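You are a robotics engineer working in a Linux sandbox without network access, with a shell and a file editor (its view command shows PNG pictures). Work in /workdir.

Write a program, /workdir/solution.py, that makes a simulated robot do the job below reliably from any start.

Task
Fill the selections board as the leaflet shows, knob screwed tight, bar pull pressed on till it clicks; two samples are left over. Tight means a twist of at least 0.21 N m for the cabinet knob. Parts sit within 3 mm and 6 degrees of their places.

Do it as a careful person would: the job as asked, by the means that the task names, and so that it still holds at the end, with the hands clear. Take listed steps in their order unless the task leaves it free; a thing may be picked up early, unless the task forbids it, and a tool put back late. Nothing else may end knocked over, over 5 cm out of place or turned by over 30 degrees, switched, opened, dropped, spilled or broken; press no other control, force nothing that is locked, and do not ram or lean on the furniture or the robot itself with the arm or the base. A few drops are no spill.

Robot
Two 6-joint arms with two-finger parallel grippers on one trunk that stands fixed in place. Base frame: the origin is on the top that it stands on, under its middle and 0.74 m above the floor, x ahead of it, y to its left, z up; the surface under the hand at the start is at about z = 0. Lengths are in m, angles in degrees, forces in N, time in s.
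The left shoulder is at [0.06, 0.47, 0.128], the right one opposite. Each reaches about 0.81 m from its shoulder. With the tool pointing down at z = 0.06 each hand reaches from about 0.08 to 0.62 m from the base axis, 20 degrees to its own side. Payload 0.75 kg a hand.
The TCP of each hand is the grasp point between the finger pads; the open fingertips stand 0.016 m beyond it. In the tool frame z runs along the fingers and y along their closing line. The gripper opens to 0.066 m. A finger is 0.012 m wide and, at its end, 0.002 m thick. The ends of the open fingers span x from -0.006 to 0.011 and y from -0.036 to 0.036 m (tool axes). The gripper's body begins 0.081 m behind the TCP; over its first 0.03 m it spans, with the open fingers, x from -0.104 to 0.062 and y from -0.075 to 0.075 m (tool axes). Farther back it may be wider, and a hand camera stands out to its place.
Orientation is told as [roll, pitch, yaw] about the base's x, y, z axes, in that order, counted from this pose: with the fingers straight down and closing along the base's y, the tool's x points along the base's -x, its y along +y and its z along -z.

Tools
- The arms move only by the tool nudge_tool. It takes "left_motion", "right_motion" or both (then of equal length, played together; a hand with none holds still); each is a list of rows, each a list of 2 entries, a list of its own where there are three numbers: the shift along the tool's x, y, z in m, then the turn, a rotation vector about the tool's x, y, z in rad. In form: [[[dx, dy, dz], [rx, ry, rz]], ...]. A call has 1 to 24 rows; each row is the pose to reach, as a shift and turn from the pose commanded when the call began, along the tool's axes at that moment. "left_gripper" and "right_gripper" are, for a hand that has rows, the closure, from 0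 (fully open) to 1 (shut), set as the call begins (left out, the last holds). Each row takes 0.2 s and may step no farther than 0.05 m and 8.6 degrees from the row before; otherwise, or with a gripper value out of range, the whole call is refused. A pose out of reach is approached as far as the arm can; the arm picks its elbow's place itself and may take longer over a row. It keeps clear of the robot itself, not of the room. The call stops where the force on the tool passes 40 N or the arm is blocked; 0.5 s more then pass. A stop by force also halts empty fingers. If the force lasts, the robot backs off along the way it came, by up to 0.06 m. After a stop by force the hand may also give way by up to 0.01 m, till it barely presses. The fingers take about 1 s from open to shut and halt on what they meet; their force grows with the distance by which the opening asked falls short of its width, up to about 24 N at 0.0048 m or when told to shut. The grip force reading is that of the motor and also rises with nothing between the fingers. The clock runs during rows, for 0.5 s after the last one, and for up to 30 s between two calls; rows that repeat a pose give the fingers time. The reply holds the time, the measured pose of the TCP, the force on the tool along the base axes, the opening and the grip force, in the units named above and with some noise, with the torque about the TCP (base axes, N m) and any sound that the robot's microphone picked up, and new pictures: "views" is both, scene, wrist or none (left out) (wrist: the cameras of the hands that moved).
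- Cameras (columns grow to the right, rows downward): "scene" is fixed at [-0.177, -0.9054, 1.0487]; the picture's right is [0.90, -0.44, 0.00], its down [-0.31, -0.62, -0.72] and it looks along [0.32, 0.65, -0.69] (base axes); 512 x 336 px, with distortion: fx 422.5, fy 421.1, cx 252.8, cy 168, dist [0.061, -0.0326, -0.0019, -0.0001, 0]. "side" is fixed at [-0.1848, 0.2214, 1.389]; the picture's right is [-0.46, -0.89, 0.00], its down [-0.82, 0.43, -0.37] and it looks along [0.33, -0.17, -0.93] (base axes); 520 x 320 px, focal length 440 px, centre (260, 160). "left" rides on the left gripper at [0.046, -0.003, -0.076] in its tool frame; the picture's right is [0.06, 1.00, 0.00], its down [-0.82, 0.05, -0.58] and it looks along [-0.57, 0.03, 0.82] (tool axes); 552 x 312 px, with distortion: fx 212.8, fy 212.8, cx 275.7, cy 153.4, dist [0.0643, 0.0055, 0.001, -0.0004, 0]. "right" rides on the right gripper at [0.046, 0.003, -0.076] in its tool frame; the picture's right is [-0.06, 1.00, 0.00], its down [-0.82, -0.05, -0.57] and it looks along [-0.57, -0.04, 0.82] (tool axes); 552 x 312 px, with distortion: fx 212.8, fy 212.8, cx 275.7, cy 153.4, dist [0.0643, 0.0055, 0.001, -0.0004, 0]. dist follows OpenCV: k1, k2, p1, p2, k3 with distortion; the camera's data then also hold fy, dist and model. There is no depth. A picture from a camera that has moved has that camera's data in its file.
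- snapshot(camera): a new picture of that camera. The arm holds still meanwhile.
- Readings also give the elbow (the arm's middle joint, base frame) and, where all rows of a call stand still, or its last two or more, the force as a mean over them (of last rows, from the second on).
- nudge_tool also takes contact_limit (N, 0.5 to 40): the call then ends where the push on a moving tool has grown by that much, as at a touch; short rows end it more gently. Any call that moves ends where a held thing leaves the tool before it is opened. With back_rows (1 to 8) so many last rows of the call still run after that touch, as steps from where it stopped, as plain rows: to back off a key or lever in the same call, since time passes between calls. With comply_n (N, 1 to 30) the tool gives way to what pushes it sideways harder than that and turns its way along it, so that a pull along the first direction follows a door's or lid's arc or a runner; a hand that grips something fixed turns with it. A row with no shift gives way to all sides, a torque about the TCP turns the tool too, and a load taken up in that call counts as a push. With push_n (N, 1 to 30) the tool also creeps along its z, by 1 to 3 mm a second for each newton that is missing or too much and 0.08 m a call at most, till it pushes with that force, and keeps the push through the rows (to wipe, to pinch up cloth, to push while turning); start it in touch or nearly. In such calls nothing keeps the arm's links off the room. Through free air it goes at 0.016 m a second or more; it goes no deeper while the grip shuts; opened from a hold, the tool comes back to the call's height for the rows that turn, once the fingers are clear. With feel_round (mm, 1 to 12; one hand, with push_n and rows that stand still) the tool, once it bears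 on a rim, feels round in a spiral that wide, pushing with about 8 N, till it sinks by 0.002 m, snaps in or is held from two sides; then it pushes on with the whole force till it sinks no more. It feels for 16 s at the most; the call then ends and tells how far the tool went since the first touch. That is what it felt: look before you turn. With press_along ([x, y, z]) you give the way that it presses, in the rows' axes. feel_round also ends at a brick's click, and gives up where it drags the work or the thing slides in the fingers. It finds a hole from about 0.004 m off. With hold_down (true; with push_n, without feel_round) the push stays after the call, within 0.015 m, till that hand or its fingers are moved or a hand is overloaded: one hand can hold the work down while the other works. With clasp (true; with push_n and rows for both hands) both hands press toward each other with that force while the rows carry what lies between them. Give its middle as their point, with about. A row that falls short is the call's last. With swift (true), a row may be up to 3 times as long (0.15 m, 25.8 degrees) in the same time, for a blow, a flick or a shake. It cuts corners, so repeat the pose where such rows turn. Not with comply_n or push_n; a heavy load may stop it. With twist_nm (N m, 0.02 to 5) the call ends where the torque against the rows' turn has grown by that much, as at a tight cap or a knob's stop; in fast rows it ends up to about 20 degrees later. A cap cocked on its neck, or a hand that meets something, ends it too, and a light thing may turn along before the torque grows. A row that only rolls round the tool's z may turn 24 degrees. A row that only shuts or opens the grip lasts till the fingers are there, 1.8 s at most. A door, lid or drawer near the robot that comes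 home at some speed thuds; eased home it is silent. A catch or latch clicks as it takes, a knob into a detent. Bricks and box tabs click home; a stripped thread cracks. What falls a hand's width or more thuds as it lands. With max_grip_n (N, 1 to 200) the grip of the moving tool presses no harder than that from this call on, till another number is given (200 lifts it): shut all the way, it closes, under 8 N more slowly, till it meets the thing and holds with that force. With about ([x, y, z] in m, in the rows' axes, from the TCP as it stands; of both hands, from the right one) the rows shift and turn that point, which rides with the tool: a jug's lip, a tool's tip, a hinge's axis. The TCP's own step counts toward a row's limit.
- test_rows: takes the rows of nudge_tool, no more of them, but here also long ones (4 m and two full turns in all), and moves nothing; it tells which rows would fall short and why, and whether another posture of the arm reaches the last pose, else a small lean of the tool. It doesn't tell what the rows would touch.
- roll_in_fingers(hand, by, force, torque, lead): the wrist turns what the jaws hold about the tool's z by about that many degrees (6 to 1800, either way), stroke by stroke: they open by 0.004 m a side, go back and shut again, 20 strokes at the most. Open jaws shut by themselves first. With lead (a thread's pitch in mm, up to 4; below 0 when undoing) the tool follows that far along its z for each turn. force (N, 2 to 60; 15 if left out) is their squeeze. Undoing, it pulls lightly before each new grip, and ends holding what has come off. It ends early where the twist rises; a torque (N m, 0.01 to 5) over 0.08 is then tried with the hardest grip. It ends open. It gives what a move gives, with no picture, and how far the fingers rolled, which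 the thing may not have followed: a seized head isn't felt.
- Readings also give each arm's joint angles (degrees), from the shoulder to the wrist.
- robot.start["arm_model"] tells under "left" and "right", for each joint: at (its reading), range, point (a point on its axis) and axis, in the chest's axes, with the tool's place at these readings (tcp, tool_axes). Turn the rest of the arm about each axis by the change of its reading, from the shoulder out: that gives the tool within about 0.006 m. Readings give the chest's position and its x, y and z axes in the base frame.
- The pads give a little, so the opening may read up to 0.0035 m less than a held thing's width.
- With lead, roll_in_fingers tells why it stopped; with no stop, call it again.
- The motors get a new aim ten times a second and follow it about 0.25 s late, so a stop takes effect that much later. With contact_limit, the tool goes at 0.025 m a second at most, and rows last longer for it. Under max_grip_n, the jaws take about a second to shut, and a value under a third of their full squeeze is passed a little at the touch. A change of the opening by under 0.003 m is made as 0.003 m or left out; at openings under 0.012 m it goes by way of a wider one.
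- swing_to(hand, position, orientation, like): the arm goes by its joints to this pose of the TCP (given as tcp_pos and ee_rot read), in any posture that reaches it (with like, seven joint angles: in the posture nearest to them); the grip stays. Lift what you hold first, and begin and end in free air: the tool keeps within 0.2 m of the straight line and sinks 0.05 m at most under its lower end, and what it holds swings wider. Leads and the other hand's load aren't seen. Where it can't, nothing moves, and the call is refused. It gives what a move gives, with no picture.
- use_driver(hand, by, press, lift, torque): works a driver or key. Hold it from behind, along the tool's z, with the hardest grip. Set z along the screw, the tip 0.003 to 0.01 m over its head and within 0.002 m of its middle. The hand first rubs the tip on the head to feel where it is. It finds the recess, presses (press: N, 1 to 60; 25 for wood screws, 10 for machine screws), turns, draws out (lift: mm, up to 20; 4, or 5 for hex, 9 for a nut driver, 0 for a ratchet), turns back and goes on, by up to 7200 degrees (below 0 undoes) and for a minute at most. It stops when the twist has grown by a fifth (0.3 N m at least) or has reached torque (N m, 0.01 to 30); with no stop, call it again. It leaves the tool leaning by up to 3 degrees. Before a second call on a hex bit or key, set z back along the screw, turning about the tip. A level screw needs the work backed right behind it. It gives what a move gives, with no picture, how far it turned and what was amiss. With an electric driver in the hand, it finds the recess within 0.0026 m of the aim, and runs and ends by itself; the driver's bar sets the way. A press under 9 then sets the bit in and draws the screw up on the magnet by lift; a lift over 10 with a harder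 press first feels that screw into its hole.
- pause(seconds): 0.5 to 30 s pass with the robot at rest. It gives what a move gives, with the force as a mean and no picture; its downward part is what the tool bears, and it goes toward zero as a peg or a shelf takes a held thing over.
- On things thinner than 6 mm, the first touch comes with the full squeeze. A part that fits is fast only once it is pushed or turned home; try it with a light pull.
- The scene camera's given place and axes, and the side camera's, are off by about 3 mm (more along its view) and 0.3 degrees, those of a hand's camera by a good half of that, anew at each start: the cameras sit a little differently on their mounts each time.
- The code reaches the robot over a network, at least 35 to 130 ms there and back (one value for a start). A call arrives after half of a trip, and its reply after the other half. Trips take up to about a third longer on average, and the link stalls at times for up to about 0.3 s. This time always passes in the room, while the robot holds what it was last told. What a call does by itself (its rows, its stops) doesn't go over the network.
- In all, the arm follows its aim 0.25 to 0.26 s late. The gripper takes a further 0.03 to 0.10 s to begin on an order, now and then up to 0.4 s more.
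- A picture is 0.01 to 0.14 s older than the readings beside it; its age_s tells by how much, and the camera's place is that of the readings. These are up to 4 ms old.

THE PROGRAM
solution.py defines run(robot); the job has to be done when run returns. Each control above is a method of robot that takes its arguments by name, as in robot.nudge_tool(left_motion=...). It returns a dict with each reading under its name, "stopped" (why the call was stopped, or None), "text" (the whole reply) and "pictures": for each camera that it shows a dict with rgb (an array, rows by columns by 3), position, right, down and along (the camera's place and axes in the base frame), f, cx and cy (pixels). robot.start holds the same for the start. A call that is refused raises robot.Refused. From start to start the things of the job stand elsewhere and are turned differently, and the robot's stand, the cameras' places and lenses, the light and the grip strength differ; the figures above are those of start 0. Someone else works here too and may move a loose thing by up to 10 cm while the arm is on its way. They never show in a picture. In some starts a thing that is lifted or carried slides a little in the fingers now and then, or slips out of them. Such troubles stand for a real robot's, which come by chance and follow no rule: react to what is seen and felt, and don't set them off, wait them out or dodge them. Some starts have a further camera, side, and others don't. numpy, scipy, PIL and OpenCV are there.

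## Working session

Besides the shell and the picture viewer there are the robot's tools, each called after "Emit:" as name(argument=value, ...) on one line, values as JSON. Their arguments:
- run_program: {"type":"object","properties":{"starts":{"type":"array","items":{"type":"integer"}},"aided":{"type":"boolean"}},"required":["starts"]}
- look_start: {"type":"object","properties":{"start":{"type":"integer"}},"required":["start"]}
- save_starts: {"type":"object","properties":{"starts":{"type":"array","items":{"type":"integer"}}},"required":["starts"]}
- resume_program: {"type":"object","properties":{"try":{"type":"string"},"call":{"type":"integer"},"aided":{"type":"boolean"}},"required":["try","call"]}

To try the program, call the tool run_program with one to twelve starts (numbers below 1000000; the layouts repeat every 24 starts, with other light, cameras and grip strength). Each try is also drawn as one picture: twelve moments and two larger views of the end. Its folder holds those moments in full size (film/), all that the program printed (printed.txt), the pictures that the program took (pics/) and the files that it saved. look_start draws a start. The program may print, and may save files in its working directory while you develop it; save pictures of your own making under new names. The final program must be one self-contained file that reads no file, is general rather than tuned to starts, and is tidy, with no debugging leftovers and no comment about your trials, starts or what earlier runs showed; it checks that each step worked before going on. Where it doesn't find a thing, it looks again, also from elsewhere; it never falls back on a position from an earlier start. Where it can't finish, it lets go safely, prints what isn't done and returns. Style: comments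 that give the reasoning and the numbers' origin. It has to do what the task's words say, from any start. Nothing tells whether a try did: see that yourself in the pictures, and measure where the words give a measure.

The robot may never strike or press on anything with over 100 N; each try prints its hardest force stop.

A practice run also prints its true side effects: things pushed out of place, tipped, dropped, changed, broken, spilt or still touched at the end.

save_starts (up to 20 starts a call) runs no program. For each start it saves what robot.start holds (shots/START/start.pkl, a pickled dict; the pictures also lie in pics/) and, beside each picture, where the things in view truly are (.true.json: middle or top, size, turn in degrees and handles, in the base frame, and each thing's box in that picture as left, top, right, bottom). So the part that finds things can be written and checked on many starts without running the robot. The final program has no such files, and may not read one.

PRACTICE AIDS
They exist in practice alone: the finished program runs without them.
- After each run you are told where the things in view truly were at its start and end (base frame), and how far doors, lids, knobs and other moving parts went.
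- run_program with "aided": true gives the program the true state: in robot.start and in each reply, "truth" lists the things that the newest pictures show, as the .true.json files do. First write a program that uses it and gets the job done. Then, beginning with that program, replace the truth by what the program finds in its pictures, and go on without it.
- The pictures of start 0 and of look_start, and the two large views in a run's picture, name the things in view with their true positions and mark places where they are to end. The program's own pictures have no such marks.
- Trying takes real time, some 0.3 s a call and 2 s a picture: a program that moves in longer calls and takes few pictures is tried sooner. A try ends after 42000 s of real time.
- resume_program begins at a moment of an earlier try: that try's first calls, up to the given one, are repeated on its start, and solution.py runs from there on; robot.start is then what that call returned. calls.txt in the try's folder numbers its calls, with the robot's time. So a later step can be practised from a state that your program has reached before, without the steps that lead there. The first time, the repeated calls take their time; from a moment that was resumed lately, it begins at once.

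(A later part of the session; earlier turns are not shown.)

```bash
cd /workdir && cat src/70_job.py
```

```text
# --------------------------------------------------------------------------------------
# The job
# --------------------------------------------------------------------------------------
ORDER = [*RECESSES, "backplate", "knob", "pull"]  # as the leaflet numbers its steps

# The height at which a part meets its recess, stud or pins, and how far below that it counts as
# in: about half of what it sinks by a light push. The knob sinks 4 mm, then its thread holds it up.
ENTRY = {"backplate": (STUD_TOP, 10 * MM), "knob": (STUD_TOP, 1.6 * MM), "pull": (PIN_TOP, 4 * MM),
         **dict.fromkeys(RECESSES, (BOARD_TOP, 2.5 * MM))}

# Poses of the left tool, mirrored for the right one, as x, y, z in the base frame, yaw and lean.
PARK = (0.34, 0.42, 0.25, 0, 0)
FIRST_LOOKS = [(0.22, 0.10, 0.24, -25, 0), (0.20, 0.04, 0.28, -10, 0), (0.26, 0.20, 0.28, -60, 0)]
SURVEY = [(0.30, 0.42, 0.28, 60, 0), (0.44, 0.33, 0.28, 0, 15), (0.40, 0.20, 0.28, -35, 20),
          (0.36, 0.33, 0.28, 0, 5), (0.26, 0.30, 0.28, 0, 0), (0.17, 0.26, 0.28, 0, -5),
          (0.12, 0.23, 0.28, 0, -20), (0.14, 0.24, 0.28, -90, 10), (0.24, 0.24, 0.28, -165, 0)]

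# Looks at the board that set the joints' errors apart: the point looked at in mm, the tool's
# yaw, lean and roll, and the camera's distance.
BOARD_LOOKS = [((-20, 40), -70, 15, 0, 0.26), ((-40, 30), -30, 5, 12, 0.22), ((-50, 60), 10, 15, 0, 0.22),
               ((0, 80), -110, 5, -10, 0.22), ((-40, 60), -70, 25, 15, 0.19),
               ((-40, 90), -45, -5, -12, 0.19), ((20, 60), -90, 0, 10, 0.2)]

STROKE = 276 * DEG  # of the wrist on the knob: three calls of 23 slow rows

# Where to try a part, in mm along the tool's x and y, while it won't go in. The recesses leave
# 0.4 mm a side, and a part's place in the fingers is least certain along x.
OFFSETS = [(0, 0), (0, 0), (0.7, 0), (-0.7, 0), (0, 0.7), (0, -0.7), (1.4, 0), (-1.4, 0)]


def station(hand, x, y, z, yaw, lean):
    return hand.base() @ pose([x, hand.outward * y, z], tool_axes(hand.outward * yaw * DEG, lean * DEG))


def looking(hand, at, yaw, lean, roll, distance):
    """The tool's pose that has a point of the board in the picture's upper part, above the fingers."""
    axes = turn(2, hand.outward * yaw * DEG) @ turn(0, hand.outward * roll * DEG) @ tool_axes(0, lean * DEG)
    eye = apply(hand.mount(), distance * unit(np.array([[0, -0.46, 1]])))[0]
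    return pose([at[0] * MM, hand.outward * at[1] * MM, BOARD_TOP] - axes @ eye, axes)


def level_spread(shift, angle):
    """How far off a look at the board may be that has slid by this much, but still lies level."""
    return np.array([shift, shift, 0.7 * MM, 0.15 * DEG, 0.15 * DEG, angle])


def add_sighting(hand, view, shift, angle):
    """Refine a hand's errors on a picture of the board, taken from about where it thinks."""
    mount, share = fit_fingers(view, hand.camera_read, hand.width)
    if share > 0.6:
        hand.finger_shifts.append((mount - hand.camera_read)[:3, 3])
    camera, information, share = fit_board(view, view.pose, np.repeat([shift, angle], 3),
                                           view.pose[:3, 3] + 0.1 * view.pose[:3, 2])
    if share > 0.6:
        hand.sightings.append((view.joints, camera, information))
        hand.calibrate()
    return share > 0.6


def calibrate(hand):
    """Find the board, and from several looks at it the errors of this arm and its camera."""
    for first in FIRST_LOOKS:
        hand.forget()
        hand.move(hand.arc(station(hand, *first)))
        views = [hand.look()]
        hand.base_guess = inverse(locate_board(views[0], pose()))
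        views[0].pose = hand.base_guess @ views[0].pose
        if not add_sighting(hand, views[0], 12 * MM, 2.5 * DEG):
            continue
        for look in BOARD_LOOKS:
            goal = looking(hand, *look)
            if hand.reaches(goal) > 4 * DEG:
                hand.move(hand.arc(goal))
                views.append(hand.look())
                doubt = 3 if len(hand.sightings) < 4 else 1
                add_sighting(hand, views[-1], doubt * 2 * MM, doubt * 0.5 * DEG)
        log('calibrated', hand.side, hand.calibrate(), hand.base()[:3, 3] * 1000)  #D
        if (hand.calibrate() < 2).sum() >= 5:  # residuals in units of their expected size
            for view in views:
                view.pose = hand.tool_at(view.joints) @ hand.mount()
            hand.table = table_colour(views)
            return
    raise Trouble(f"the {hand.side} hand's camera does not find the board")


class Job:
    def __init__(self, robot):
        self.hands = [Hand(robot, side) for side in ("left", "right")]
        self.scene = self.planner = None
        self.surveys = 0
        self.done = []

    def prepare(self):
        for hand in self.hands[::-1]:
            hand.move(hand.arc(station(hand, *PARK)))
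        for hand in self.hands:
            calibrate(hand)
            hand.move(hand.arc(station(hand, *PARK)))
        self.scene = Scene(self.hands[0].base(), [hand.chain.shoulder for hand in self.hands])
        self.planner = Planner(self.scene, self.hands)
        self.survey()

    # ---- getting about ----
    def travel(self, hand, goal, must=False):
        path = self.planner.route(hand, goal) or must and self.planner.route(hand, goal, must=True)
        if not path:
            raise Trouble(f"the {hand.side} arm finds no clear way")
        hand.move(path)

    def park(self, hand):
        if np.linalg.norm(difference(station(hand, *PARK), hand.aim)) > 0.01:
            self.travel(hand, station(hand, *PARK), True)

    def make_way(self, hand):
        for other in self.hands:
            if other is not hand:
                self.park(other)

    def possible(self, hold):
        """Whether the hand can get to a hold, and to the poses round it that an approach may aim at."""
        self.make_way(hold.hand)
        around = [shifted(hold.tool, [x, y, -3 * MM]) for x, y in rectangle(7 * MM, 7 * MM)]
        return self.planner.route(hold.hand, above(hold.tool), around) is not None

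    def withdraw(self, hand, opening):
        """Open, and draw back along the fingers."""
        hand.open(opening)
        hand.lift(-hand.aim[:3, 2])
        if hand.adrift:
            hand.regain()

    # ---- looking ----
    def survey(self):
        """Look over the whole table with both hands, each time from slightly different places."""
        views = []
        vary = np.array([15 * MM, 15 * MM, 0, 20, 0]) * np.sin(self.surveys * np.array([2, 4, 0, 2, 0]))
        self.surveys += 1
        for hand in self.hands:
            self.make_way(hand)
            hand.open()
            for look in SURVEY:
                path = self.planner.route(hand, station(hand, *(look + vary)))
                if path is None: log('survey skips', hand.side, look)  #D
                if path is not None:
                    hand.move(path)
                    views.append(hand.look())
        self.scene.read_survey(views)
        log_survey(self.scene)  #D

    def find_board(self):
        """Find the board from above, in case it has been moved by more than a close look can follow."""
        for hand in self.hands:
            self.make_way(hand)
            for look in FIRST_LOOKS:
                path = self.planner.route(hand, station(hand, *look))
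                if path is None:
                    continue
                hand.move(path)
                view = hand.look()
                for guess in (self.scene.board, locate_board(view, hand.base())):
                    camera, _, share = fit_board(view, inverse(guess) @ view.pose, level_spread(12 * MM, 3 * DEG),
                                                 np.zeros(3), self.scene.seated())
                    log('find board', mmd(difference(view.pose @ inverse(camera), self.scene.board)), share)  #D
                    if share > 0.6:
                        self.scene.board = view.pose @ inverse(camera)
                        return
        raise Trouble("the board is not to be seen")

    def sight_loose(self, hand, part, reach):
        """Find a part anew near where it was. Returns the tool's pose at the picture."""
        view = hand.look()
        tilted = abs(part.pose[2, :3]).max() < np.cos(2 * DEG)
        found, score = fit_resting(part, [view], part.pose, reach, 3 * DEG * tilted)
        log('loose', part.name, mmd(difference(found, part.pose)), round(score, 2), fit=(part.name, found))  #D
        if score < 0.7 * FOUND:  # one close look has shade and fingers in it; bare table gives under 0.4
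            raise Trouble(f"the {part.name} is not where it was")
        part.pose = found
        return view.tool

    def sight_held(self, hand, view):
        """Measure how the part sits in the fingers. The pads leave it free only in their plane."""
        part, expected = hand.held, view.tool @ hand.first_grip
        pads = view.tool @ pose(PAD - 4 * MM * UP)
        spread = np.array([2 * MM, 0.5 * MM, 2 * MM, 0.5 * DEG, 3 * DEG, 0.7 * DEG])
        # Over its backplate the knob's outline is brass on brass, but its bevels show well.
        creases = part.name == "knob"
        last = match_edges(part, [view], expected, pads, spread, view.tool @ hand.grip, creases=creases)
        # A wider search finds a part that has slid. Shadows can mislead it, so it has to do better.
        slid = search_edges(part, [view], last[0], pads, spread * [1.25, 0, 1.5, 0, 1.3, 0])
        slid = match_edges(part, [view], expected, pads, spread, slid, creases=creases)
        merits = [edge_and_colour_scores(part, [view], T, T[None])[0] for T in (last[0], slid[0])]
        hand.grip = inverse(view.tool) @ (slid[0] if merits[1] > merits[0] + 0.02 else last[0])
        log('  held', mmd(difference(hand.grip, hand.first_grip)), np.array(merits), np.array([last[1], slid[1]]), fit=(part.name, view.tool @ hand.grip))  #D
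        if max(last[1], slid[1]) > 0.8:
            return
        # With so much of its outline unexplained, it may have tipped right over between the pads.
        for angle in (-30 * DEG, 30 * DEG):
            tipped = search_edges(part, [view], stepped(expected, pads, [0, 0, 0, 0, angle, 0]), pads,
                                  spread * [1.5, 0, 1.5, 0, 2.7, 0])
            tipped, share = match_edges(part, [view], tipped, pads, spread)
            if (share > 0.9 and np.linalg.norm(difference(tipped, expected)[3:]) > 18 * DEG
                    and edge_and_colour_scores(part, [view], tipped, tipped[None])[0] > max(merits)):
                hand.grip = inverse(view.tool) @ tipped
                raise Trouble(f"the {part.name} has tipped in the fingers")

    def sight_board(self, view, part, at, fresh):
        """Measure the board's pose near a part's seat, past that part at its pose at.

        The board is loose, and an arm's errors differ from place to place."""
        board = self.scene.board
        if fresh:
            board = flat_pose(*board[:2, 3], 0, yaw_of(board))
        blockers = self.scene.seated() + [(part.body, inverse(board) @ at)]
        for doubt in (4, 12) if fresh else (1, 4, 12):
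            camera, _, share = fit_board(view, inverse(board) @ view.pose, level_spread(doubt * MM, doubt / 4 * DEG),
                                         self.scene.seat(part)[:3, 3], blockers)
            log('  board', doubt, mmd(difference(view.pose @ inverse(camera) @ self.scene.seat(part), self.scene.seat(part))), round(share, 2))  #D
            if share > 0.5:
                self.scene.board = view.pose @ inverse(camera)
                return
        raise Trouble("the board does not show as expected")

    def sight_seated(self, hand, part, height=0.0):
        """Whether a part that the hand has just left is at its seat, or this high over it.

        One look cannot tell a part that is high from one that is near, so it takes two."""
        scene, seat = self.scene, above(self.scene.seat(part), height)
        views, start = [], hand.aim
        for step in np.array([[0, 0, 0], [70, 0, -15], [25, 60, -15], [25, -60, -15]]) * MM:
            if views:
                path = self.planner.route(hand, start @ pose(step))
                if path is None:
                    continue
                hand.move(path)
            view = hand.look()
            self.sight_board(view, part, scene.board @ seat, True)
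            view.pose = inverse(scene.board) @ view.pose
            views.append(view)
            log('  at', fit=(part.name, scene.board @ seat)); DATA[-1]['in_board'] = view.pose  #D
            if len(views) == 2:
                break
        sunk = BOARD_TOP - RECESS_FLOOR if part.name in RECESSES else 1 * MM
        spread = np.array([1.5 * MM, 1.5 * MM, 3 * MM, 4 * DEG, 4 * DEG, DEG * (part.period > 0)])
        fits = []
        for guess in (seat, match_colour(part, views, above(seat, 2 * MM), seat, spread)[0]):
            found, share = match_edges(part, views, guess, guess, spread, sunk=sunk)
            fits.append((share + colour_scores(part, views, found, found[None])[0], found))
            log('  fit', mmd(difference(found, seat)), round(share, 2), round(fits[-1][0], 2))  #D
        score, found = max(fits, key=lambda fit: fit[0])
        rise, aside = part.off(found, seat)
        log('seated', part.name, mmd(difference(found, seat)), round(score, 2), 'rise', round(rise * 1000, 1), truth(part.name), fit=(part.name, scene.board @ found))  #D
        if score < FOUND:
            part.seated = False
            raise Trouble(f"the {part.name} has not stayed at its place")
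        part.pose = scene.board @ found
        # A part that has caught on a recess's rim is 6 mm high there.
        return rise < 3.5 * MM and aside < 2.5 * MM

    # ---- handling ----
    def take(self, part, hold):
        """Pick a part up. Tells False if it lies so differently that the plan no longer holds."""
        hand, grasp = hold.hand, hold.grasp
        part.pose = hold.pose
        hand.open(hold.opening)
        self.travel(hand, above(hold.tool))
        # First with the fingertips 6 mm over the part, which somebody may have moved meanwhile.
        hover = (apply(part.pose, part.body.corners)[:, 2].max() + 6 * MM
                 - apply(hold.tool, finger_points(hold.opening))[:, 2].min())
        descent = Descent(hand)
        descent.rehearse(above(hold.tool, hover + 4 * MM))
        self.sight_loose(hand, part, 7 * MM)
        change = difference(part.pose, hold.pose)
        if np.linalg.norm(change[:2]) > 8 * MM or np.linalg.norm(change[3:]) > 8 * DEG:
            hand.lift()
            return False
        descent.rehearse(above(part.pose @ grasp.tool, hover), 1.5 * MM, 3)
        for _ in range(4):
            descent.rehearse(part.pose @ grasp.tool)
            tool = self.sight_loose(hand, part, 1.5 * MM)
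            miss = difference(inverse(tool) @ part.pose, inverse(grasp.tool))
            if np.linalg.norm(miss[:3]) < 1.8 * MM:
                break
        log('take', part.name, hand.side, mmd(miss), descent.count)  #D
        if np.linalg.norm(miss[:3]) > 4 * MM:
            raise Trouble(f"the fingers do not get down round the {part.name}")
        hand.shut()
        if not -4 * MM < hand.width - part.width < 1.5 * MM:
            raise Trouble(f"the fingers have not got hold of the {part.name}")
        # Shutting has centred and squared the part between the pads.
        hand.grip = hand.first_grip = moved(inverse(grasp.tool), miss * [1, 0, 1, 0, 1, 0])
        hand.held, hand.source = part, hold
        hand.source.pose = part.pose
        log('way out', self.planner.way_out(hand) * 1000)  #D
        hand.lift(aside=self.planner.way_out(hand))
        return True

    def put(self, hold):
        """Set the held part down on the table."""
        hand, part = hold.hand, hold.hand.held
        # A part that has slid or tipped is set on its lowest corner, from where it settles by itself.
        goal = hold.pose @ inverse(hand.first_grip)
        goal = above(goal, part.lowest(hold.pose) - part.lowest(goal @ hand.grip))
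        self.travel(hand, above(goal))
        descent = Descent(hand)
        descent.rehearse(above(goal, 12 * MM), MM, 3)
        descent.to(above(goal, -3 * MM))  # far from the board, heights are known to about 3 mm
        part.pose = hold.pose
        log('put', part.name, mmd(difference(hand.tool @ hand.grip, hold.pose)))  #D
        self.withdraw(hand, hold.opening)

    def set_in(self, hold):
        """Bring the held part into its recess, or onto its stud or pins, and let it go.

        Returns how high over its seat it was left."""
        hand, part, scene = hold.hand, hold.hand.held, self.scene
        seat = pose(scene.seat(part)[:3, 3], (inverse(scene.board) @ hold.pose)[:3, :3])
        entry, depth = ENTRY[part.name][0] - seat[2, 3], ENTRY[part.name][1]
        # With the backplate any lower, the fingertips would touch the door.
        lowest = 3 * MM if part.name == "backplate" else -2 * MM

        def goal(height, offset=(0, 0)):
            return scene.board @ above(seat, height) @ inverse(hand.grip) @ pose([*offset, 0])

        def height():
            return (inverse(scene.board) @ hand.tool @ hand.grip)[2, 3] - seat[2, 3]

        def measure(fresh):
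            view = hand.look()
            self.sight_held(hand, view)
            self.sight_board(view, part, view.tool @ hand.grip, fresh)
            return view.tool

        self.travel(hand, goal(entry + 25 * MM))
        measure(True)
        descent = Descent(hand)
        descent.rehearse(goal(entry + 8 * MM))
        for offset in np.array(OFFSETS) * MM:
            # Rehearse to 3 mm over the entry until the part arrives true, then go on down.
            for _ in range(4):
                descent.to(goal(entry + 3 * MM, offset))
                tool = measure(False)
                descent.learn(tool)
                miss = difference(tool @ hand.grip, goal(entry + 3 * MM, offset) @ hand.grip)
                log(' hover', mmd(miss))  #D
                if (np.hypot(*miss[:2]) < 0.5 * MM and abs(miss[2]) < MM
                        and (abs(miss[5]) < 0.3 * DEG or not part.period)):
                    break
            unloaded, aim = hand.force[2], goal(entry - 2 * MM, offset)
            descent.to(aim)
            log('landed', mmd(difference(hand.tool @ hand.grip, goal(entry) @ hand.grip)), hand.force, unloaded)  #D
            for _ in range(16):
                if hand.force[2] > unloaded + 8 or height() < lowest or hand.push(aim, 2 * MM):
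                    break
            log('pushed', part.name, mmd(difference(hand.tool @ hand.grip, goal(entry) @ hand.grip)), hand.force, hand.heard)  #D
            view = hand.look()
            self.sight_held(hand, view)  # a part that has caught may have slid up in the fingers
            log_true(self, hand, view, part, scene.board @ above(seat, entry))  #D
            rise, aside = part.off(hand.tool @ hand.grip, scene.board @ seat)
            log('  rise', round((rise - entry) * 1000, 1), round(aside * 1000, 1))  #D
            if rise < entry - depth and aside < 3 * MM:
                if part.name == "knob":
                    for _ in range(3):
                        hand.roll(FIRST_TURN / 3, 8 * DEG)
                left = max(height(), 0)
                part.pose = scene.board @ above(seat, left)
                self.withdraw(hand, hold.opening)
                return left
            # A fast lift swerves, and would drag the board if the part is in after all.
            for _ in range(12):
                if height() > entry + 2 * MM or hand.push(aim, -3 * MM):
                    break
            if hand.adrift:
                hand.regain()
        raise Trouble(f"the {part.name} does not go into its place")

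    def bring(self, part):
        """Take a part to its seat, by way of the table where it needs a new grip."""
        for _ in range(6):
            if part.pose is None:
                raise Trouble(f"the {part.name} is not to be seen")
            taking, giving, final = self.planner.next_move(part, self.possible)
            hand = taking.hand
            log('plan', part.name, taking.hand.side, round(taking.cost, 1), 'lean', lean_of(taking.tool), lean_of(giving.tool), 'open', mmd([taking.opening, giving.opening]), final, taking.hand.joints_for(np.array([taking.tool, giving.tool])).ravel() // DEG)  #D
            if not self.take(part, taking):
                continue
            if not final:
                self.put(giving)
                continue
            self.sight_held(hand, hand.look())
            hand.heard = ""
            height = self.set_in(giving)
            # The knob and the pull stay high until they are made fast.
            if self.sight_seated(hand, part, height * (part.name in ("knob", "pull"))):
                part.seated = True
                return
        raise Trouble(f"the {part.name} is no nearer to its place")

    # ---- making fast ----
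    def hover_over(self, part, hold, descent, height):
        """Bring a hand to this height over its hold on a seated part, and move the hold with the board."""
        hand, board = hold.hand, self.scene.board
        self.make_way(hand)
        hand.open(hold.opening)
        self.travel(hand, above(hold.tool, height + 20 * MM))
        self.sight_board(hand.look(), part, board @ self.scene.seat(part), True)
        hold.tool = self.scene.board @ inverse(board) @ hold.tool
        descent.rehearse(above(hold.tool, height), 0.7 * MM, 3)

    def press(self, part):
        """Press on a seated part's middle with the shut fingers till it snaps."""
        # The fingertips lie across the pull's bar, so that they cannot slip off it.
        hold = self.planner.best_at_seat(part, [Grasp([0, 0, part.height / MM], tool_axes(90 * DEG))])
        hand, hold.opening, descent = hold.hand, 0.0, Descent(hold.hand)
        self.hover_over(part, hold, descent, 14 * MM)
        descent.to(above(hold.tool, 4 * MM))
        hand.heard, start = "", hand.aim
        for _ in range(30):
            # The arm yields about 1 mm for each newton. A push fit takes up to 25 N, and friction
            # adds to the reading; at that force only the steering goes on.
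            stopped = hand.push(hold.tool, 2 * MM * (hand.force[2] < 33))
            log(' press', mmd(difference(hand.tool, hold.tool)), hand.force, hand.heard)  #D
            if stopped or "snap" in hand.heard:
                break
        hand.move(hand.line(start, 5 * MM) + hand.line(above(start), 10 * MM, start))
        if hand.adrift:
            hand.regain()
        hand.open()
        return hand

    def run_down(self, hand, twists):
        """One stroke on the knob. Tells whether it has turned stiff; else its twists are noted.

        A stop comes 0.3 s late, so the stroke is slow, and the grip so light that it slips
        rather than wrench the thread."""
        for _ in range(3):
            stopped = hand.roll(STROKE / 3, 4 * DEG, twist_nm=0.1)
            log(' stroke', stopped, round(hand.twist, 3), hand.width, hand.force, truth('knob'))  #D
            if stopped or hand.twist > np.median(twists) + 0.12:
                return True
            twists.append(hand.twist)
        return False

    def last_turn(self, hand, friction):
        """Turn the knob on in small steps. Tells whether it came up tight."""
        twists = [0.0]
        for _ in range(60):
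            hand.roll(0.7 * DEG, DEG)
            twists.append(hand.twist - friction)
            if min(twists[-2:]) > 0.33:  # a single reading can be 0.1 N m too high
                break
        log(' twists', friction, np.array(twists))  #D
        # A weak grip slips before that mark. This is still well over the 0.21 N m asked for.
        return np.minimum(twists[1:], twists[:-1]).max() > 0.27

    def screw_tight(self, knob):
        hold = self.planner.best_at_seat(knob, grasps(knob))
        hand, descent = hold.hand, Descent(hold.hand)
        hold.tool = hold.tool @ flat_pose(0, 0, 0, -STROKE / 2 - hand.wound(hold.tool))
        stiff, twists = False, [0.06]  # about what the wrist's own friction reads as
        for _ in range(20):  # it has about 5 mm to go, at 1 mm a turn
            self.hover_over(knob, hold, descent, 28 * MM)
            descent.rehearse(above(hold.tool, 2.5 * MM), MM, 3)
            log(' regrip', mmd(difference(hand.tool, hold.tool)))  #D
            hand.shut(200 if stiff else 12)
            if not -4.5 * MM < hand.width - knob.width < 1.5 * MM:
                raise Trouble("the fingers have not got hold of the knob")
            tight = stiff and self.last_turn(hand, max(np.median(twists), 0.06))
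            stiff = not stiff and self.run_down(hand, twists)
            log(' after', mmd(difference(hand.tool, hold.tool)), truth('knob'))  #D
            self.withdraw(hand, hold.opening)
            if tight:
                return hand
        raise Trouble("the knob turns without coming tight")

    def make_fast(self, part):
        if part.name == "knob":
            if not self.sight_seated(self.screw_tight(part), part):
                raise Trouble("the knob is tight but not down on its backplate")
        elif part.name == "pull" and not any("snap" in hand.heard for hand in self.hands):
            hand = self.press(part)
            if "snap" not in hand.heard:
                raise Trouble("the pull has not clicked")
            if not self.sight_seated(hand, part):
                raise Trouble("the pull has clicked but does not sit right")

    # ---- the whole ----
    def let_go(self):
        """Put back whatever is held, and bring both hands clear."""
        for hand in self.hands:
            if hand.held:
                hand.regain()
                try:
                    self.put(hand.source)
                except Trouble:
                    self.set_down(hand)
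            elif hand.aim[2, 3] < 0.1 or hand.adrift:
                hand.open(hand.width + 12 * MM)
                hand.regain()
                hand.play(hand.line(highest(hand, hand.aim, max(hand.aim[2, 3] + 30 * MM, 70 * MM)), 10 * MM))
        for hand in self.hands:
            self.park(hand)

    def set_down(self, hand):
        """As a last resort, lower what is held till it touches something, and leave it there."""
        while hand.held and (hand.tool @ hand.grip)[2, 3] > 0:
            if hand.play(hand.line(above(hand.aim, -15 * MM), 3 * MM), contact_limit=12):
                break
        self.withdraw(hand, hand.width + 12 * MM)

    def take_stock(self, part):
        """After a trouble, find out anew where things are."""
        self.let_go()
        self.find_board()
        if part.seated:
            hold = self.planner.best_at_seat(part, grasps(part))
            hold.hand.open()
            self.travel(hold.hand, above(hold.tool, 50 * MM))
            self.sight_seated(hold.hand, part, 2 * MM)
        else:
            self.survey()

    def fit(self, part):
        for attempt in range(6):
            try:
                if attempt:
                    self.take_stock(part)
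                if not part.seated:
                    self.bring(part)
                self.make_fast(part)
                self.done.append(part.name)
                return
            except Trouble as trouble:
                log('TROUBLE', trouble, truth(part.name))  #D
                print(f"{part.name}: {trouble}")
        raise Trouble(f"the {part.name} could not be fitted, and the later steps have to wait for it")


def run(robot):
    job = Job(robot)
    try:
        job.prepare()
        for name in ORDER:
            job.fit(job.scene.parts[name])
    except Trouble as trouble:
        print(f"Giving up: {trouble}")
    try:
        job.let_go()
    except Trouble as trouble:
        print(f"The hands are not clear: {trouble}")
    left = [name for name in ORDER if name not in job.done]
    print("Not done: " + ", ".join(left) if left else "The board is filled.")
```

```bash
cd /workdir && cat src/50_hand.py && cat tmp/p.py tmp/exp.py dev/mk.sh dev/final.sh dev/sum.sh
```

```text
# --------------------------------------------------------------------------------------
# One arm: what its readings truly mean, and how to move it
# --------------------------------------------------------------------------------------
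# How far an arm may be off what it reads: its six joints' zeros, its base against the board
# (shift, turn) and its camera on the gripper (shift, turn). The wrist has the large errors.
ERROR_SPREAD = np.r_[np.array([0.6, 0.8, 0.8, 3, 3, 3]) * DEG,
                     np.array([50, 50, 5]) * MM, np.array([0.8, 0.8, 8]) * DEG,
                     np.array([2, 2, 2]) * MM, np.array([0.2, 0.2, 0.2]) * DEG]


# The joints stick and slip by 0.2 to 0.8 degrees, but do so alike each time a motion is repeated.
# So every approach takes one path: these heights, with the joints that a descent would leave
# at rest (turret and the two rolls) swept in from one side. The sweep is up to 20 mm wide, and a
# rising tool stays up to 15 mm low, so it has to begin well above the parts' tops.
APPROACH_HEIGHTS = np.array([48, 48, 48, 42, 35, 28, 22.5, 18, 13.5, 9, 4.5, 0, 0]) * MM
APPROACH_SWEEP = np.outer([3, 3, 3, 2, 1] + [0] * 8, [1, 0, 0, 1, 0, 1]) * 2 / 3 * DEG

# Shoulder, elbow and wrist with the tool 0.15 m high and 0.25 m out: clear of mast and leaflet.
FOLDED = np.array([np.nan, -18, 123, np.nan, 75, np.nan]) * DEG


class Trouble(Exception):
    """A step has not worked; the job has to look again and try anew."""


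class Hand:
    def __init__(self, robot, side):
        self.robot, self.side = robot, side
        self.chain = Chain(robot.start, side)
        self.outward = np.sign(self.chain.shoulder[1])  # 1 for the left arm, -1 for the right
        self.note(robot.start)
        self.command = self.read
        self.adrift = False  # whether the controller's command may differ from self.command
        self.lens = View(robot.start["pictures"][side])
        self.camera_read = inverse(self.read) @ self.lens.read
        self.lead = np.zeros(6)  # by how much its joints' aims have to lead an approach
        self.heard = ""
        self.held = None  # the part in the fingers
        self.grip = None  # its pose in the tool's frame
        self.first_grip = None  # the same as it was taken
        self.source = None  # the hold at which it was taken
        self.forget()

    def forget(self):
        self.base_guess = pose()
        self.errors = np.zeros(len(ERROR_SPREAD))
        self.sightings, self.finger_shifts = [], []
        self.table = None

    def note(self, reply):
        angles = Rotation.from_euler("xyz", reply[self.side + "_ee_rot"], degrees=True)
        self.read = pose(reply[self.side + "_tcp_pos"], angles.as_matrix() @ TOOL_DOWN)
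        self.width = reply[self.side + "_width"]
        self.force = np.array(reply[self.side + "_ft_force"], float)
        self.twist = -np.dot(reply[self.side + "_ft_torque"], self.read[:3, 2])  # against a right-hand turn

    def call(self, control, **arguments):
        try:
            reply = getattr(self.robot, control)(**arguments)
        except self.robot.Refused as refusal:
            raise Trouble(f"the robot refused a call: {refusal}") from None
        self.heard += "".join(line for line in reply["text"].splitlines() if line.startswith("heard"))
        return reply

    # ---- the error model ----
    def base(self, errors=None):
        """The robot's base frame in the world, which is the board's frame as it first stood."""
        errors = self.errors if errors is None else errors
        return moved(self.base_guess, errors[..., 6:12], np.zeros(3))

    def mount(self, errors=None):
        """The camera in the tool's frame."""
        errors = self.errors if errors is None else errors
        return moved(self.camera_read, errors[..., 12:])

    def tool_at(self, q):
        return self.base() @ self.chain.forward(q + self.errors[:6])

    def joints_for(self, tool):
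        return wrap(self.chain.joints(inverse(self.base()) @ tool) - self.errors[:6])

    @property
    def shoulder(self):
        return apply(self.base(), self.chain.shoulder[None])[0]

    @property
    def tool(self):
        """Where the tool truly is."""
        return self.tool_at(self.chain.joints(self.read))

    @property
    def aim(self):
        """Where the tool has been told to be."""
        return self.tool_at(self.chain.joints(self.command))

    def calibrate(self):
        """Fit the errors to all sightings of the board so far."""
        q, seen, information = map(np.array, zip(*self.sightings))
        # Play in the joints leaves about 0.3 mm and 0.06 degrees that no fixed error explains.
        play = np.diag([0.3 * MM] * 3 + [0.06 * DEG] * 3) ** 2
        whiten = np.swapaxes(np.linalg.cholesky(np.linalg.inv(np.linalg.inv(information) + play)), 1, 2)

        def misses(steps):
            errors = self.errors + steps
            cameras = (self.base(errors)[:, None] @ self.chain.forward(q + errors[:, None, :6])
                       @ self.mount(errors)[:, None])
            gaps = difference(cameras.reshape(-1, 4, 4), np.tile(seen, (len(steps), 1, 1)))
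            return (whiten @ gaps.reshape(len(steps), -1, 6, 1)).reshape(len(steps), -1)

        prior, centre = 1 / ERROR_SPREAD**2, np.zeros(len(ERROR_SPREAD))
        if self.finger_shifts:
            prior[12:15], centre[12:15] = 1 / (0.4 * MM) ** 2, np.median(self.finger_shifts, axis=0)
        for number in range(5):
            miss, jacobian = slopes(misses, len(ERROR_SPREAD))
            size = (miss**2).reshape(-1, 6).mean(axis=1)
            weight = np.repeat(1 / (1 + size / 3) if number else np.ones_like(size), 6)
            self.errors = self.errors - np.linalg.solve(
                jacobian.T @ (jacobian * weight[:, None]) + np.diag(prior),
                jacobian.T @ (weight * miss) + prior * (self.errors - centre))
        return np.sqrt(size)

    def look(self):
        """A new picture, placed in the world, with the fingers masked."""
        view = View(self.call("snapshot", camera=self.side)["pictures"][self.side])
        both = np.array([self.read, view.read @ inverse(self.camera_read)])
        view.joints = self.chain.joints(both).mean(axis=0)
        view.tool = self.tool_at(view.joints)
        view.pose = view.tool @ self.mount()
        view.hidden = finger_mask(view, self.mount(), self.width)
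        if self.table is not None:
            read_colours(view, self.table)
        keep(self, view)  #D
        return view

    # ---- motion ----
    def reaches(self, tools):
        """How far the joints stay from their limits at these poses; below zero if out of reach."""
        return self.chain.margin(self.joints_for(np.asarray(tools)))

    def rows(self, aims):
        """These poses of the tool as the controller's commands, and as the rows of a call."""
        wanted = self.joints_for(np.array(aims))
        joints = np.clip(wanted, *(self.chain.limits + [0.3 * DEG, -0.3 * DEG]).T)
        if not (abs(wanted - joints) < 2 * DEG).all():
            raise Trouble(f"a pose is out of the {self.side} arm's reach")
        commands = self.chain.forward(joints)
        steps = difference(inverse(self.command) @ commands, pose())
        for before, step in zip(steps, steps[1:]):  # let a turn run on beyond half a circle
            if np.linalg.norm(step[3:] - before[3:]) > np.pi:
                step[3:] -= 2 * np.pi * unit(step[3:])
        return commands, {self.side + "_motion": [[s[:3].tolist(), s[3:].tolist()] for s in steps]}

    def allowed(self, path, then):
        """Whether the controller, which keeps clear of the robot itself, would go along path and on."""
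        if self.reaches([*path, *then]).min() < min(self.reaches(self.aim) - DEG, 0):
            return False
        some = np.unique(np.linspace(0, len(path) - 1, 24 - len(then)).round().astype(int))
        return "short" not in self.call("test_rows", **self.rows([*np.array(path)[some], *then])[1])["text"]

    def play(self, aims, **options):
        """One call with a row for each of these poses. Returns why it was stopped, if it was."""
        commands, rows = self.rows(aims)
        reply = self.call("nudge_tool", **rows, **options)
        self.note(reply)
        stopped = reply["stopped"] or ("it fell short" if "out of reach" in reply["text"] else None)
        self.command = self.read if stopped else commands[-1]
        self.adrift |= bool(stopped)
        # The pads give by up to 3.5 mm, so a narrower reading means empty fingers.
        if self.held and self.width < self.held.width - 5 * MM:
            lost, self.held = self.held, None
            lost.pose, self.adrift = None, True
            raise Trouble(f"the {lost.name} has slipped out of the fingers")
        return stopped

    def move(self, aims):
        """Follow a path of any length; 23 rows a call keep its turn under half a circle."""
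        for first in range(0, len(aims), 23):
            stopped = self.play(aims[first:first + 23])
            if stopped:
                raise Trouble(f"the {self.side} arm was stopped: {stopped}")

    def line(self, goal, stride=30 * MM, start=None):
        """Rows along the straight line to goal."""
        start = self.aim if start is None else start
        gap = difference(goal, start)
        count = int(max(np.linalg.norm(gap[:3]) / stride, np.linalg.norm(gap[3:]) / (6 * DEG))) + 1
        return list(moved(start, np.arange(1, count + 1)[:, None] / count * gap))

    def lift(self, way=UP, aside=0.0):
        """Rise by 45 mm. As friction turns round, the tool swerves 4 to 6 mm toward the shoulder."""
        start = shifted(self.aim, aside + 4 * MM * unit((self.aim[:3, 3] - self.shoulder) * [1, 1, 0]))
        if self.reaches(shifted(start, 45 * MM * way)) < 0:
            start = self.aim
        self.move(self.line(shifted(start, 45 * MM * way), 10 * MM, start))

    def arc(self, goal, start=None, fold=0.0):
        """Rows along a straight line of the joints, which is in reach if both its ends are.

        With fold, up to 1, the arm first draws in, then turns, and then reaches out again."""
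        a, b = self.joints_for(np.array([self.aim if start is None else start, goal]))
        share = np.linspace(0, 1, 257)[:, None]
        q = a + np.clip((share - fold / 4) / (1 - fold / 2), 0, 1) * (b - a)
        drawn = fold * np.minimum(4 * np.minimum(share, 1 - share), 1)
        return thinned(self.tool_at(q + drawn * np.nan_to_num(FOLDED - q)))

    def approach(self, goal, lead):
        """Rise, then come down to goal by the one path that all approaches take."""
        q = self.joints_for(pose(goal[:3, 3] + APPROACH_HEIGHTS[:, None] * UP, goal[:3, :3]))
        if np.isnan(q).any():
            raise Trouble(f"a pose is out of the {self.side} arm's reach")
        down = self.tool_at(q + lead - APPROACH_SWEEP)
        risen = shifted(self.aim, UP * max(down[0, 2, 3] - self.aim[2, 3], 0))
        self.move(self.line(risen, 20 * MM) + [risen] + self.line(down[0], start=risen) + list(down[1:]))

    def push(self, goal, down):
        """Press down a little harder, steering back to goal, off which the soft joints would skid."""
        miss = difference(self.tool, goal) * [1, 1, 0, 1, 1, 0]
        return self.play(self.line(moved(self.aim, -0.7 * miss - [0, 0, down, 0, 0, 0]), 1.5 * MM))

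    def roll(self, angle, stride, **options):
        """Turn about the tool's z, by 23 strides at most. Returns why it was stopped, if it was."""
        count = int(np.ceil(abs(angle) / stride - 1e-6))
        return self.play(self.aim @ flat_pose(0, 0, 0, np.arange(1, count + 1) / count * angle), **options)

    def wound(self, tools):
        """The last joint's right-hand turn about the tool's z at these poses."""
        return self.chain.mirror * self.joints_for(tools)[..., 5]

    def open(self, width=OPEN):
        self.held = None
        self.play([self.aim] * 2, **{self.side + "_gripper": float(np.clip(1 - width / OPEN, 0, 1))})

    def shut(self, force=200):
        self.play([self.aim] * 3, max_grip_n=force, **{self.side + "_gripper": 1.0})

    def regain(self):
        """After a stop the command is known only roughly; an absolute move, upward, sets it anew."""
        command = shifted(self.command, UP * 20 * MM)
        angles = Rotation.from_matrix(command[:3, :3] @ TOOL_DOWN).as_euler("xyz", degrees=True)
        joints = np.insert(self.chain.joints(command) / DEG, 2, 0.0)
        reply = self.call("swing_to", hand=self.side, position=command[:3, 3].tolist(),
                          orientation=angles.tolist(), like=joints.tolist())
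        self.note(reply)
        self.command, self.adrift = (self.read, True) if reply["stopped"] else (command, False)


def thinned(path):
    """As few of these close-set poses as keep the steps within 35 mm and 7.5 degrees a row."""
    steps = difference(path[1:], path[:-1])
    sizes = np.maximum(np.linalg.norm(steps[:, :3], axis=1) / (35 * MM),
                       np.linalg.norm(steps[:, 3:], axis=1) / (7.5 * DEG))
    rows, gone = [path[0]], 0.0
    for here, size in zip(path, sizes):
        if gone + size > 1:
            rows.append(here)
            gone = 0.0
        gone += size
    return rows + [path[-1]]


class Descent:
    """Learns, by repeating an approach, by how much the joints' aims have to lead the goal."""

    LIMIT = np.array([1.5, 2, 2, 4, 4, 4]) * DEG  # friction and weight never ask for more

    def __init__(self, hand):
        self.hand, self.lead, self.goal, self.count = hand, hand.lead, None, 0

    def to(self, goal):
        self.goal = goal
        self.hand.approach(goal, self.lead)

    def learn(self, tool):
        """Take in where the last approach has ended, and tell by how far that missed."""
        reached, wanted = self.hand.joints_for(np.array([tool, self.goal]))
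        self.count += 1
        # The falling gain averages over the joints' jerks.
        gain = max(self.count**-0.7, 0.35)
        self.lead = np.clip(self.lead - gain * (reached - wanted), -self.LIMIT, self.LIMIT)
        if self.count == 1:  # a first approach always ends in free air, so it holds for others too
            self.hand.lead = self.hand.lead + 0.6 * (self.lead - self.hand.lead)
        log('   lead', mmd(difference(tool, self.goal)), self.lead / DEG)  #D
        return np.linalg.norm(tool[:3, 3] - self.goal[:3, 3])

    def rehearse(self, goal, tolerance=0.0, tries=1):
        for _ in range(tries):
            self.to(goal)
            if self.learn(self.hand.tool) < tolerance:
                break


exec(open('/workdir/dev/layouts.py').read().split("if __name__")[0])
class FakeRobot:
    class Refused(Exception): pass
    def __init__(s,st): s.start=st
    def test_rows(s,**k): return dict(text='every row is in reach')
ORDER=list(RECESSES)+['backplate','knob','pull']
def lean_of(T): return np.degrees(np.arccos(-T[2,2]))*np.sign(-T[2,0]+1e-9)
def goto(P,h,goal):
    path=P.route(h,goal)
    if path is None: print('   NO ROUTE');m=-1
    else: m=P.last_room[2:-2].min() if len(P.last_room)>4 else 0.04
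    h.command=h.chain.forward(h.joints_for(goal));return m
import os;THR=float(os.environ.get("THR",3))
for n in [int(a) for a in sys.argv[1:]] or range(24):
    S,B,st,T=scene_of(n);rb=FakeRobot(st);H=[Hand(rb,s) for s in('left','right')]
    for h in H: h.base_guess=pose(-B);h.command=pose([0.34,np.sign(h.chain.shoulder[1])*0.42,0.25],TOOL_DOWN)
    P=Planner(S,H);out=[];t0=time.time()
    for name in ORDER:
        p=S.parts[name]
        for leg in range(4):
            try: a,b,final=P.next_move(p,lambda h:True)
            except Trouble as e: out.append(f'\n  !!! {e}\n');break
            h=a.hand;h.width=a.opening;m1=goto(P,h,above(a.tool));h.held=p;h.grip=inverse(a.grasp.tool);m2=goto(P,h,above(b.tool));h.held=None
            if a.cost>THR or not final or min(m1,m2)<0.012: out.append(f"{name}:{h.side[0]} c{a.cost:.1f} l{lean_of(a.tool):.0f} o{(a.opening-p.width)*500:.0f}"+('' if final else f' ->{(b.pose[:2,3]*1000).round()}')+(f' room{m1*1000:.0f},{m2*1000:.0f}' if min(m1,m2)<0.012 else ''))
            p.pose=b.pose
            if final: break
        p.seated=True
    print(n,round(time.time()-t0),'; '.join(out),flush=True)

import re
def run(robot):
    h=Hand(robot,'right');h.move(h.arc(station(h,*PARK)));h.shut()
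    sh=h.chain.shoulder
    def first(tools):
        q=h.reaches(tools)
        t=robot.test_rows(**h.rows(tools)[1])['text']
        m=re.search(r'short: row (\d+)',t)
        return (int(m.group(1))-1,'b' if 'body' in t else '?') if m else (None,'')
    for az in(0,-20,22.5,45,90):
      for lean in (-50,):
        out=[]
        for z in(10,25,40,55,70,85,100,115,130,150,170):
            rs=np.linspace(0.175,0.06,24);ax=tool_axes(az*DEG,lean*DEG)
            tools=np.array([pose(np.r_[sh[:2]+r*np.array([np.cos(az*DEG),np.sin(az*DEG)]),z*MM]-ax@PAD,ax) for r in rs])
            ok=np.isfinite(h.joints_for(tools)).all(1)&(abs(h.joints_for(tools)-np.clip(h.joints_for(tools),*h.chain.limits.T))<1e-6).all(1)
            if ok.sum()<2: out.append(f'{z}:-');continue
            k,why=first(tools[ok]);out.append(f'{z}:'+(f'<{rs[ok][-1]*1000:.0f}' if k is None else f'{rs[ok][k]*1000:.0f}{why}'))
        print(az,lean,*out)
    print(h.chain.limits/DEG)
#!/bin/bash
cd /workdir; cat src/[0-8]*.py dev/debug.py "$@" > solution.py; python3 -m py_compile solution.py
#!/bin/bash
cd /workdir; cat src/[0-8]*.py | grep -v '#D$' > solution.py; python3 -m py_compile solution.py
#!/bin/bash
# short digest of debug runs
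cd /workdir
for r in runs/$1_start*; do echo "== $r $(grep -c . $r/log.txt)"; grep -E "TROUBLE|!!|MISSING|refused|skips|find board" $r/log.txt | grep -vE "heard: snap|torque grew" | sed -E 's/ +/ /g' | cut -c1-170; echo "tries: $(grep pushed $r/log.txt | awk '{print substr($3,1,4)}' | uniq -c | awk '{printf "%s%s ",$2,$1}') takes: $(grep -c ' take ' $r/log.txt)"; grep twists $r/log.txt | sed -E 's/ +/ /g' | awk '{print "twist n",NF-3,$(NF-1),$NF}'; done
```

```bash
cd /workdir && cat dev/layouts.py dev/show.py && ls runs/029_start46 | head -30 && grep -n "TROUBLE\|plan \|refused" runs/029_start46/log.txt | cut -c1-200 | head -60
```

```text
exec(open('/workdir/dev/load.py').read())
import json
def layout(n):
    T={}
    for f in glob.glob(f'/workdir/shots/{n}/pics/*.true.json'):
        for t in json.load(open(f))['things']: T[short(t['name'])]=t
    return T
def start_of(n): return pickle.load(open(f'/workdir/shots/{n}/start.pkl','rb'))
def scene_of(n):
    T=layout(n);B=np.array(T['board']['centre'])*[1,1,0]
    st=start_of(n);sh=[Chain(st,s).shoulder for s in('left','right')]
    S=Scene(pose(-B),sh)
    for k,p in S.parts.items():
        if k in T: p.pose=true_pose(p,T[k],B)
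    c=np.array(T['leaflet']['centre'])-B
    S.leaflet=flat_pose(c[0],c[1],0,(T['leaflet']['yaw']+90)*DEG)@pose([-0.0965,0,0])
    S.map_table(np.ones(PLAN.shape[:2],np.float32))
    return S,B,st,T
def plot(S,extra=(),scale=330):
    im=np.full((int(0.9*scale),int(1.4*scale),3),235,np.uint8)
    def px(P): return np.round(np.c_[(0.7-P[:,1])*scale,(0.45-P[:,0])*scale]).astype(np.int32)
    cv2.polylines(im,[px(np.array([[0.41,0.59],[0.41,-0.59],[-0.5,-0.59],[-0.5,0.59]]))],True,(150,150,150))
    col=dict(oak=(220,160,80),walnut=(110,60,30),marble=(255,255,255),granite=(20,20,20),ash=(150,150,150),teal=(0,140,140),orange=(240,100,0),green=(60,160,60),blue=(30,60,200),yellow=(240,220,0),pink=(240,130,170),backplate=(190,150,0),knob=(255,0,0),pull=(190,150,0))
    for body,T in S.robot+S.board_bodies()[:2]+[(LEAFLET,S.leaflet)]:
        for c in body.pieces: cv2.polylines(im,[cv2.convexHull(px(apply(T,c)))],True,(80,80,80))
    for k,p in S.parts.items():
        if p.pose is not None:
            for c in p.body.pieces: cv2.fillConvexPoly(im,cv2.convexHull(px(apply(p.pose,c))),col[k])
    for body,T in extra:
        for c in body.pieces: cv2.polylines(im,[cv2.convexHull(px(apply(T,c)))],True,(255,0,255))
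    return im
if __name__=='__main__':
    ims=[]
    for n in range(24):
        S,B,st,T=scene_of(n);ims.append(plot(S));print(n,B[:2],[k for k,p in S.parts.items() if p.pose is None],T['leaflet']['yaw'],np.round(np.array(T['leaflet']['centre'])-B,3)[:2],[np.round(Chain(st,s).shoulder,3) for s in('left','right')][0])
    mont(ims,'/workdir/tmp/a.png',4)
exec(open('/workdir/dev/load.py').read())
from PIL import Image
PARTS=make_parts()
def load(run):
    D=pickle.load(open(f'/workdir/runs/{run}/data.pkl','rb'))
    files=sorted(f for f in glob.glob(f'/workdir/runs/{run}/pics/*.png') if not f.split('/')[-1].startswith('000'))
    files.sort(key=lambda f:int(f.split('/')[-1].split('_')[0]))
    assert len(files)==len(D),(len(files),len(D))
    for d,f in zip(D,files): d['file']=f
    return {d['n']:d for d in D}
def view(d):
    d['rgb']=np.array(Image.open(d['file']).convert('RGB'));v=view_of(d);v.tool=d['tool']
    if d['table'] is not None: read_colours(v,d['table'])
    return v
def overlay(d,scale=2,board=False):
    v=view(d);im=cv2.resize(np.clip(v.rgb*1.3,0,255).astype(np.uint8),None,fx=scale,fy=scale,interpolation=cv2.INTER_CUBIC)
    for name,T in d.get('fits',[]):
        e=seen_edges(PARTS[name],v,T);uv=v.project(apply(T,e.points))
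        for p,l,k in zip((uv+0.5)*scale-0.5,e.labels,v.clear(uv)):
            if k: cv2.circle(im,tuple(int(x) for x in np.round(p*16)),14,(255,0,0) if l else (0,255,0),-1,cv2.LINE_AA,4)
    return im
if __name__=='__main__':
    D=load(sys.argv[1]);ns=[int(a) for a in sys.argv[2:]]
    ns=[min(D,key=lambda k:abs(k-n)) for n in ns]
    mont([overlay(D[n],2 if len(ns)<=4 else 1) for n in ns],'/workdir/tmp/a.png',2 if len(ns)<=4 else 3,labels=ns)
calls.txt
ck_153_fit_walnut.bin
ck_208_fit_marble.bin
ck_246_fit_granite.bin
ck_285_fit_teal.bin
ck_327_fit_orange.bin
ck_93_fit_oak.bin
data.pkl
film
film.png
log.txt
moves.txt
pics
printed.txt
solution.py
4:98 plan oak left 0.9 lean 0 0 open [64. 64.] True [23. 26. 91. -4. 61. 18. 56. 30. 82. -4. 67. 54.]
61:155 plan walnut left 1.8 lean 0 0 open [64. 64.] True [41. 31. 84. -4. 64. 33. 60. 42. 61. -3. 76. 57.]
114:210 plan marble left 4.0 lean -20 -20 open [63. 63.] True [ 33.  -7. 143.   6.  62.  18.  55.  47.  54.   9.  62. 138.]
154:248 plan granite left 3.2 lean -10 -10 open [63. 57.] True [ 72.  14. 114.   5.  60.  38.  63.  46.  54.   1.  71. 149.]
186:289 plan teal right 2.8 lean -10 -10 open [60. 60.] True [  45.   42.   63.   -7.   67. -133.   74.   43.   59.   -7.   70. -134.]
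222:329 plan orange right 6.2 lean -30 -30 open [50. 60.] True [-15.  -3. 143.   6.  69.   7.  56.  37.  76.  32.  71.  75.]
226:336 TROUBLE the right arm was stopped: it fell short 
230:406 refused orange 0 12 4
231:409 refused orange 0 10 4
232:409 TROUBLE no hand can take the orange from where it is to its place 
235:480 refused orange 0 12 4
236:483 refused orange 0 10 4
237:483 TROUBLE no hand can take the orange from where it is to its place 
240:551 refused orange 0 12 4
241:554 refused orange 0 10 4
242:554 TROUBLE no hand can take the orange from where it is to its place 
245:622 refused orange 0 12 4
246:625 refused orange 0 10 4
247:625 TROUBLE no hand can take the orange from where it is to its place 
250:693 refused orange 0 12 4
251:696 refused orange 0 10 4
252:696 TROUBLE no hand can take the orange from where it is to its place 
```

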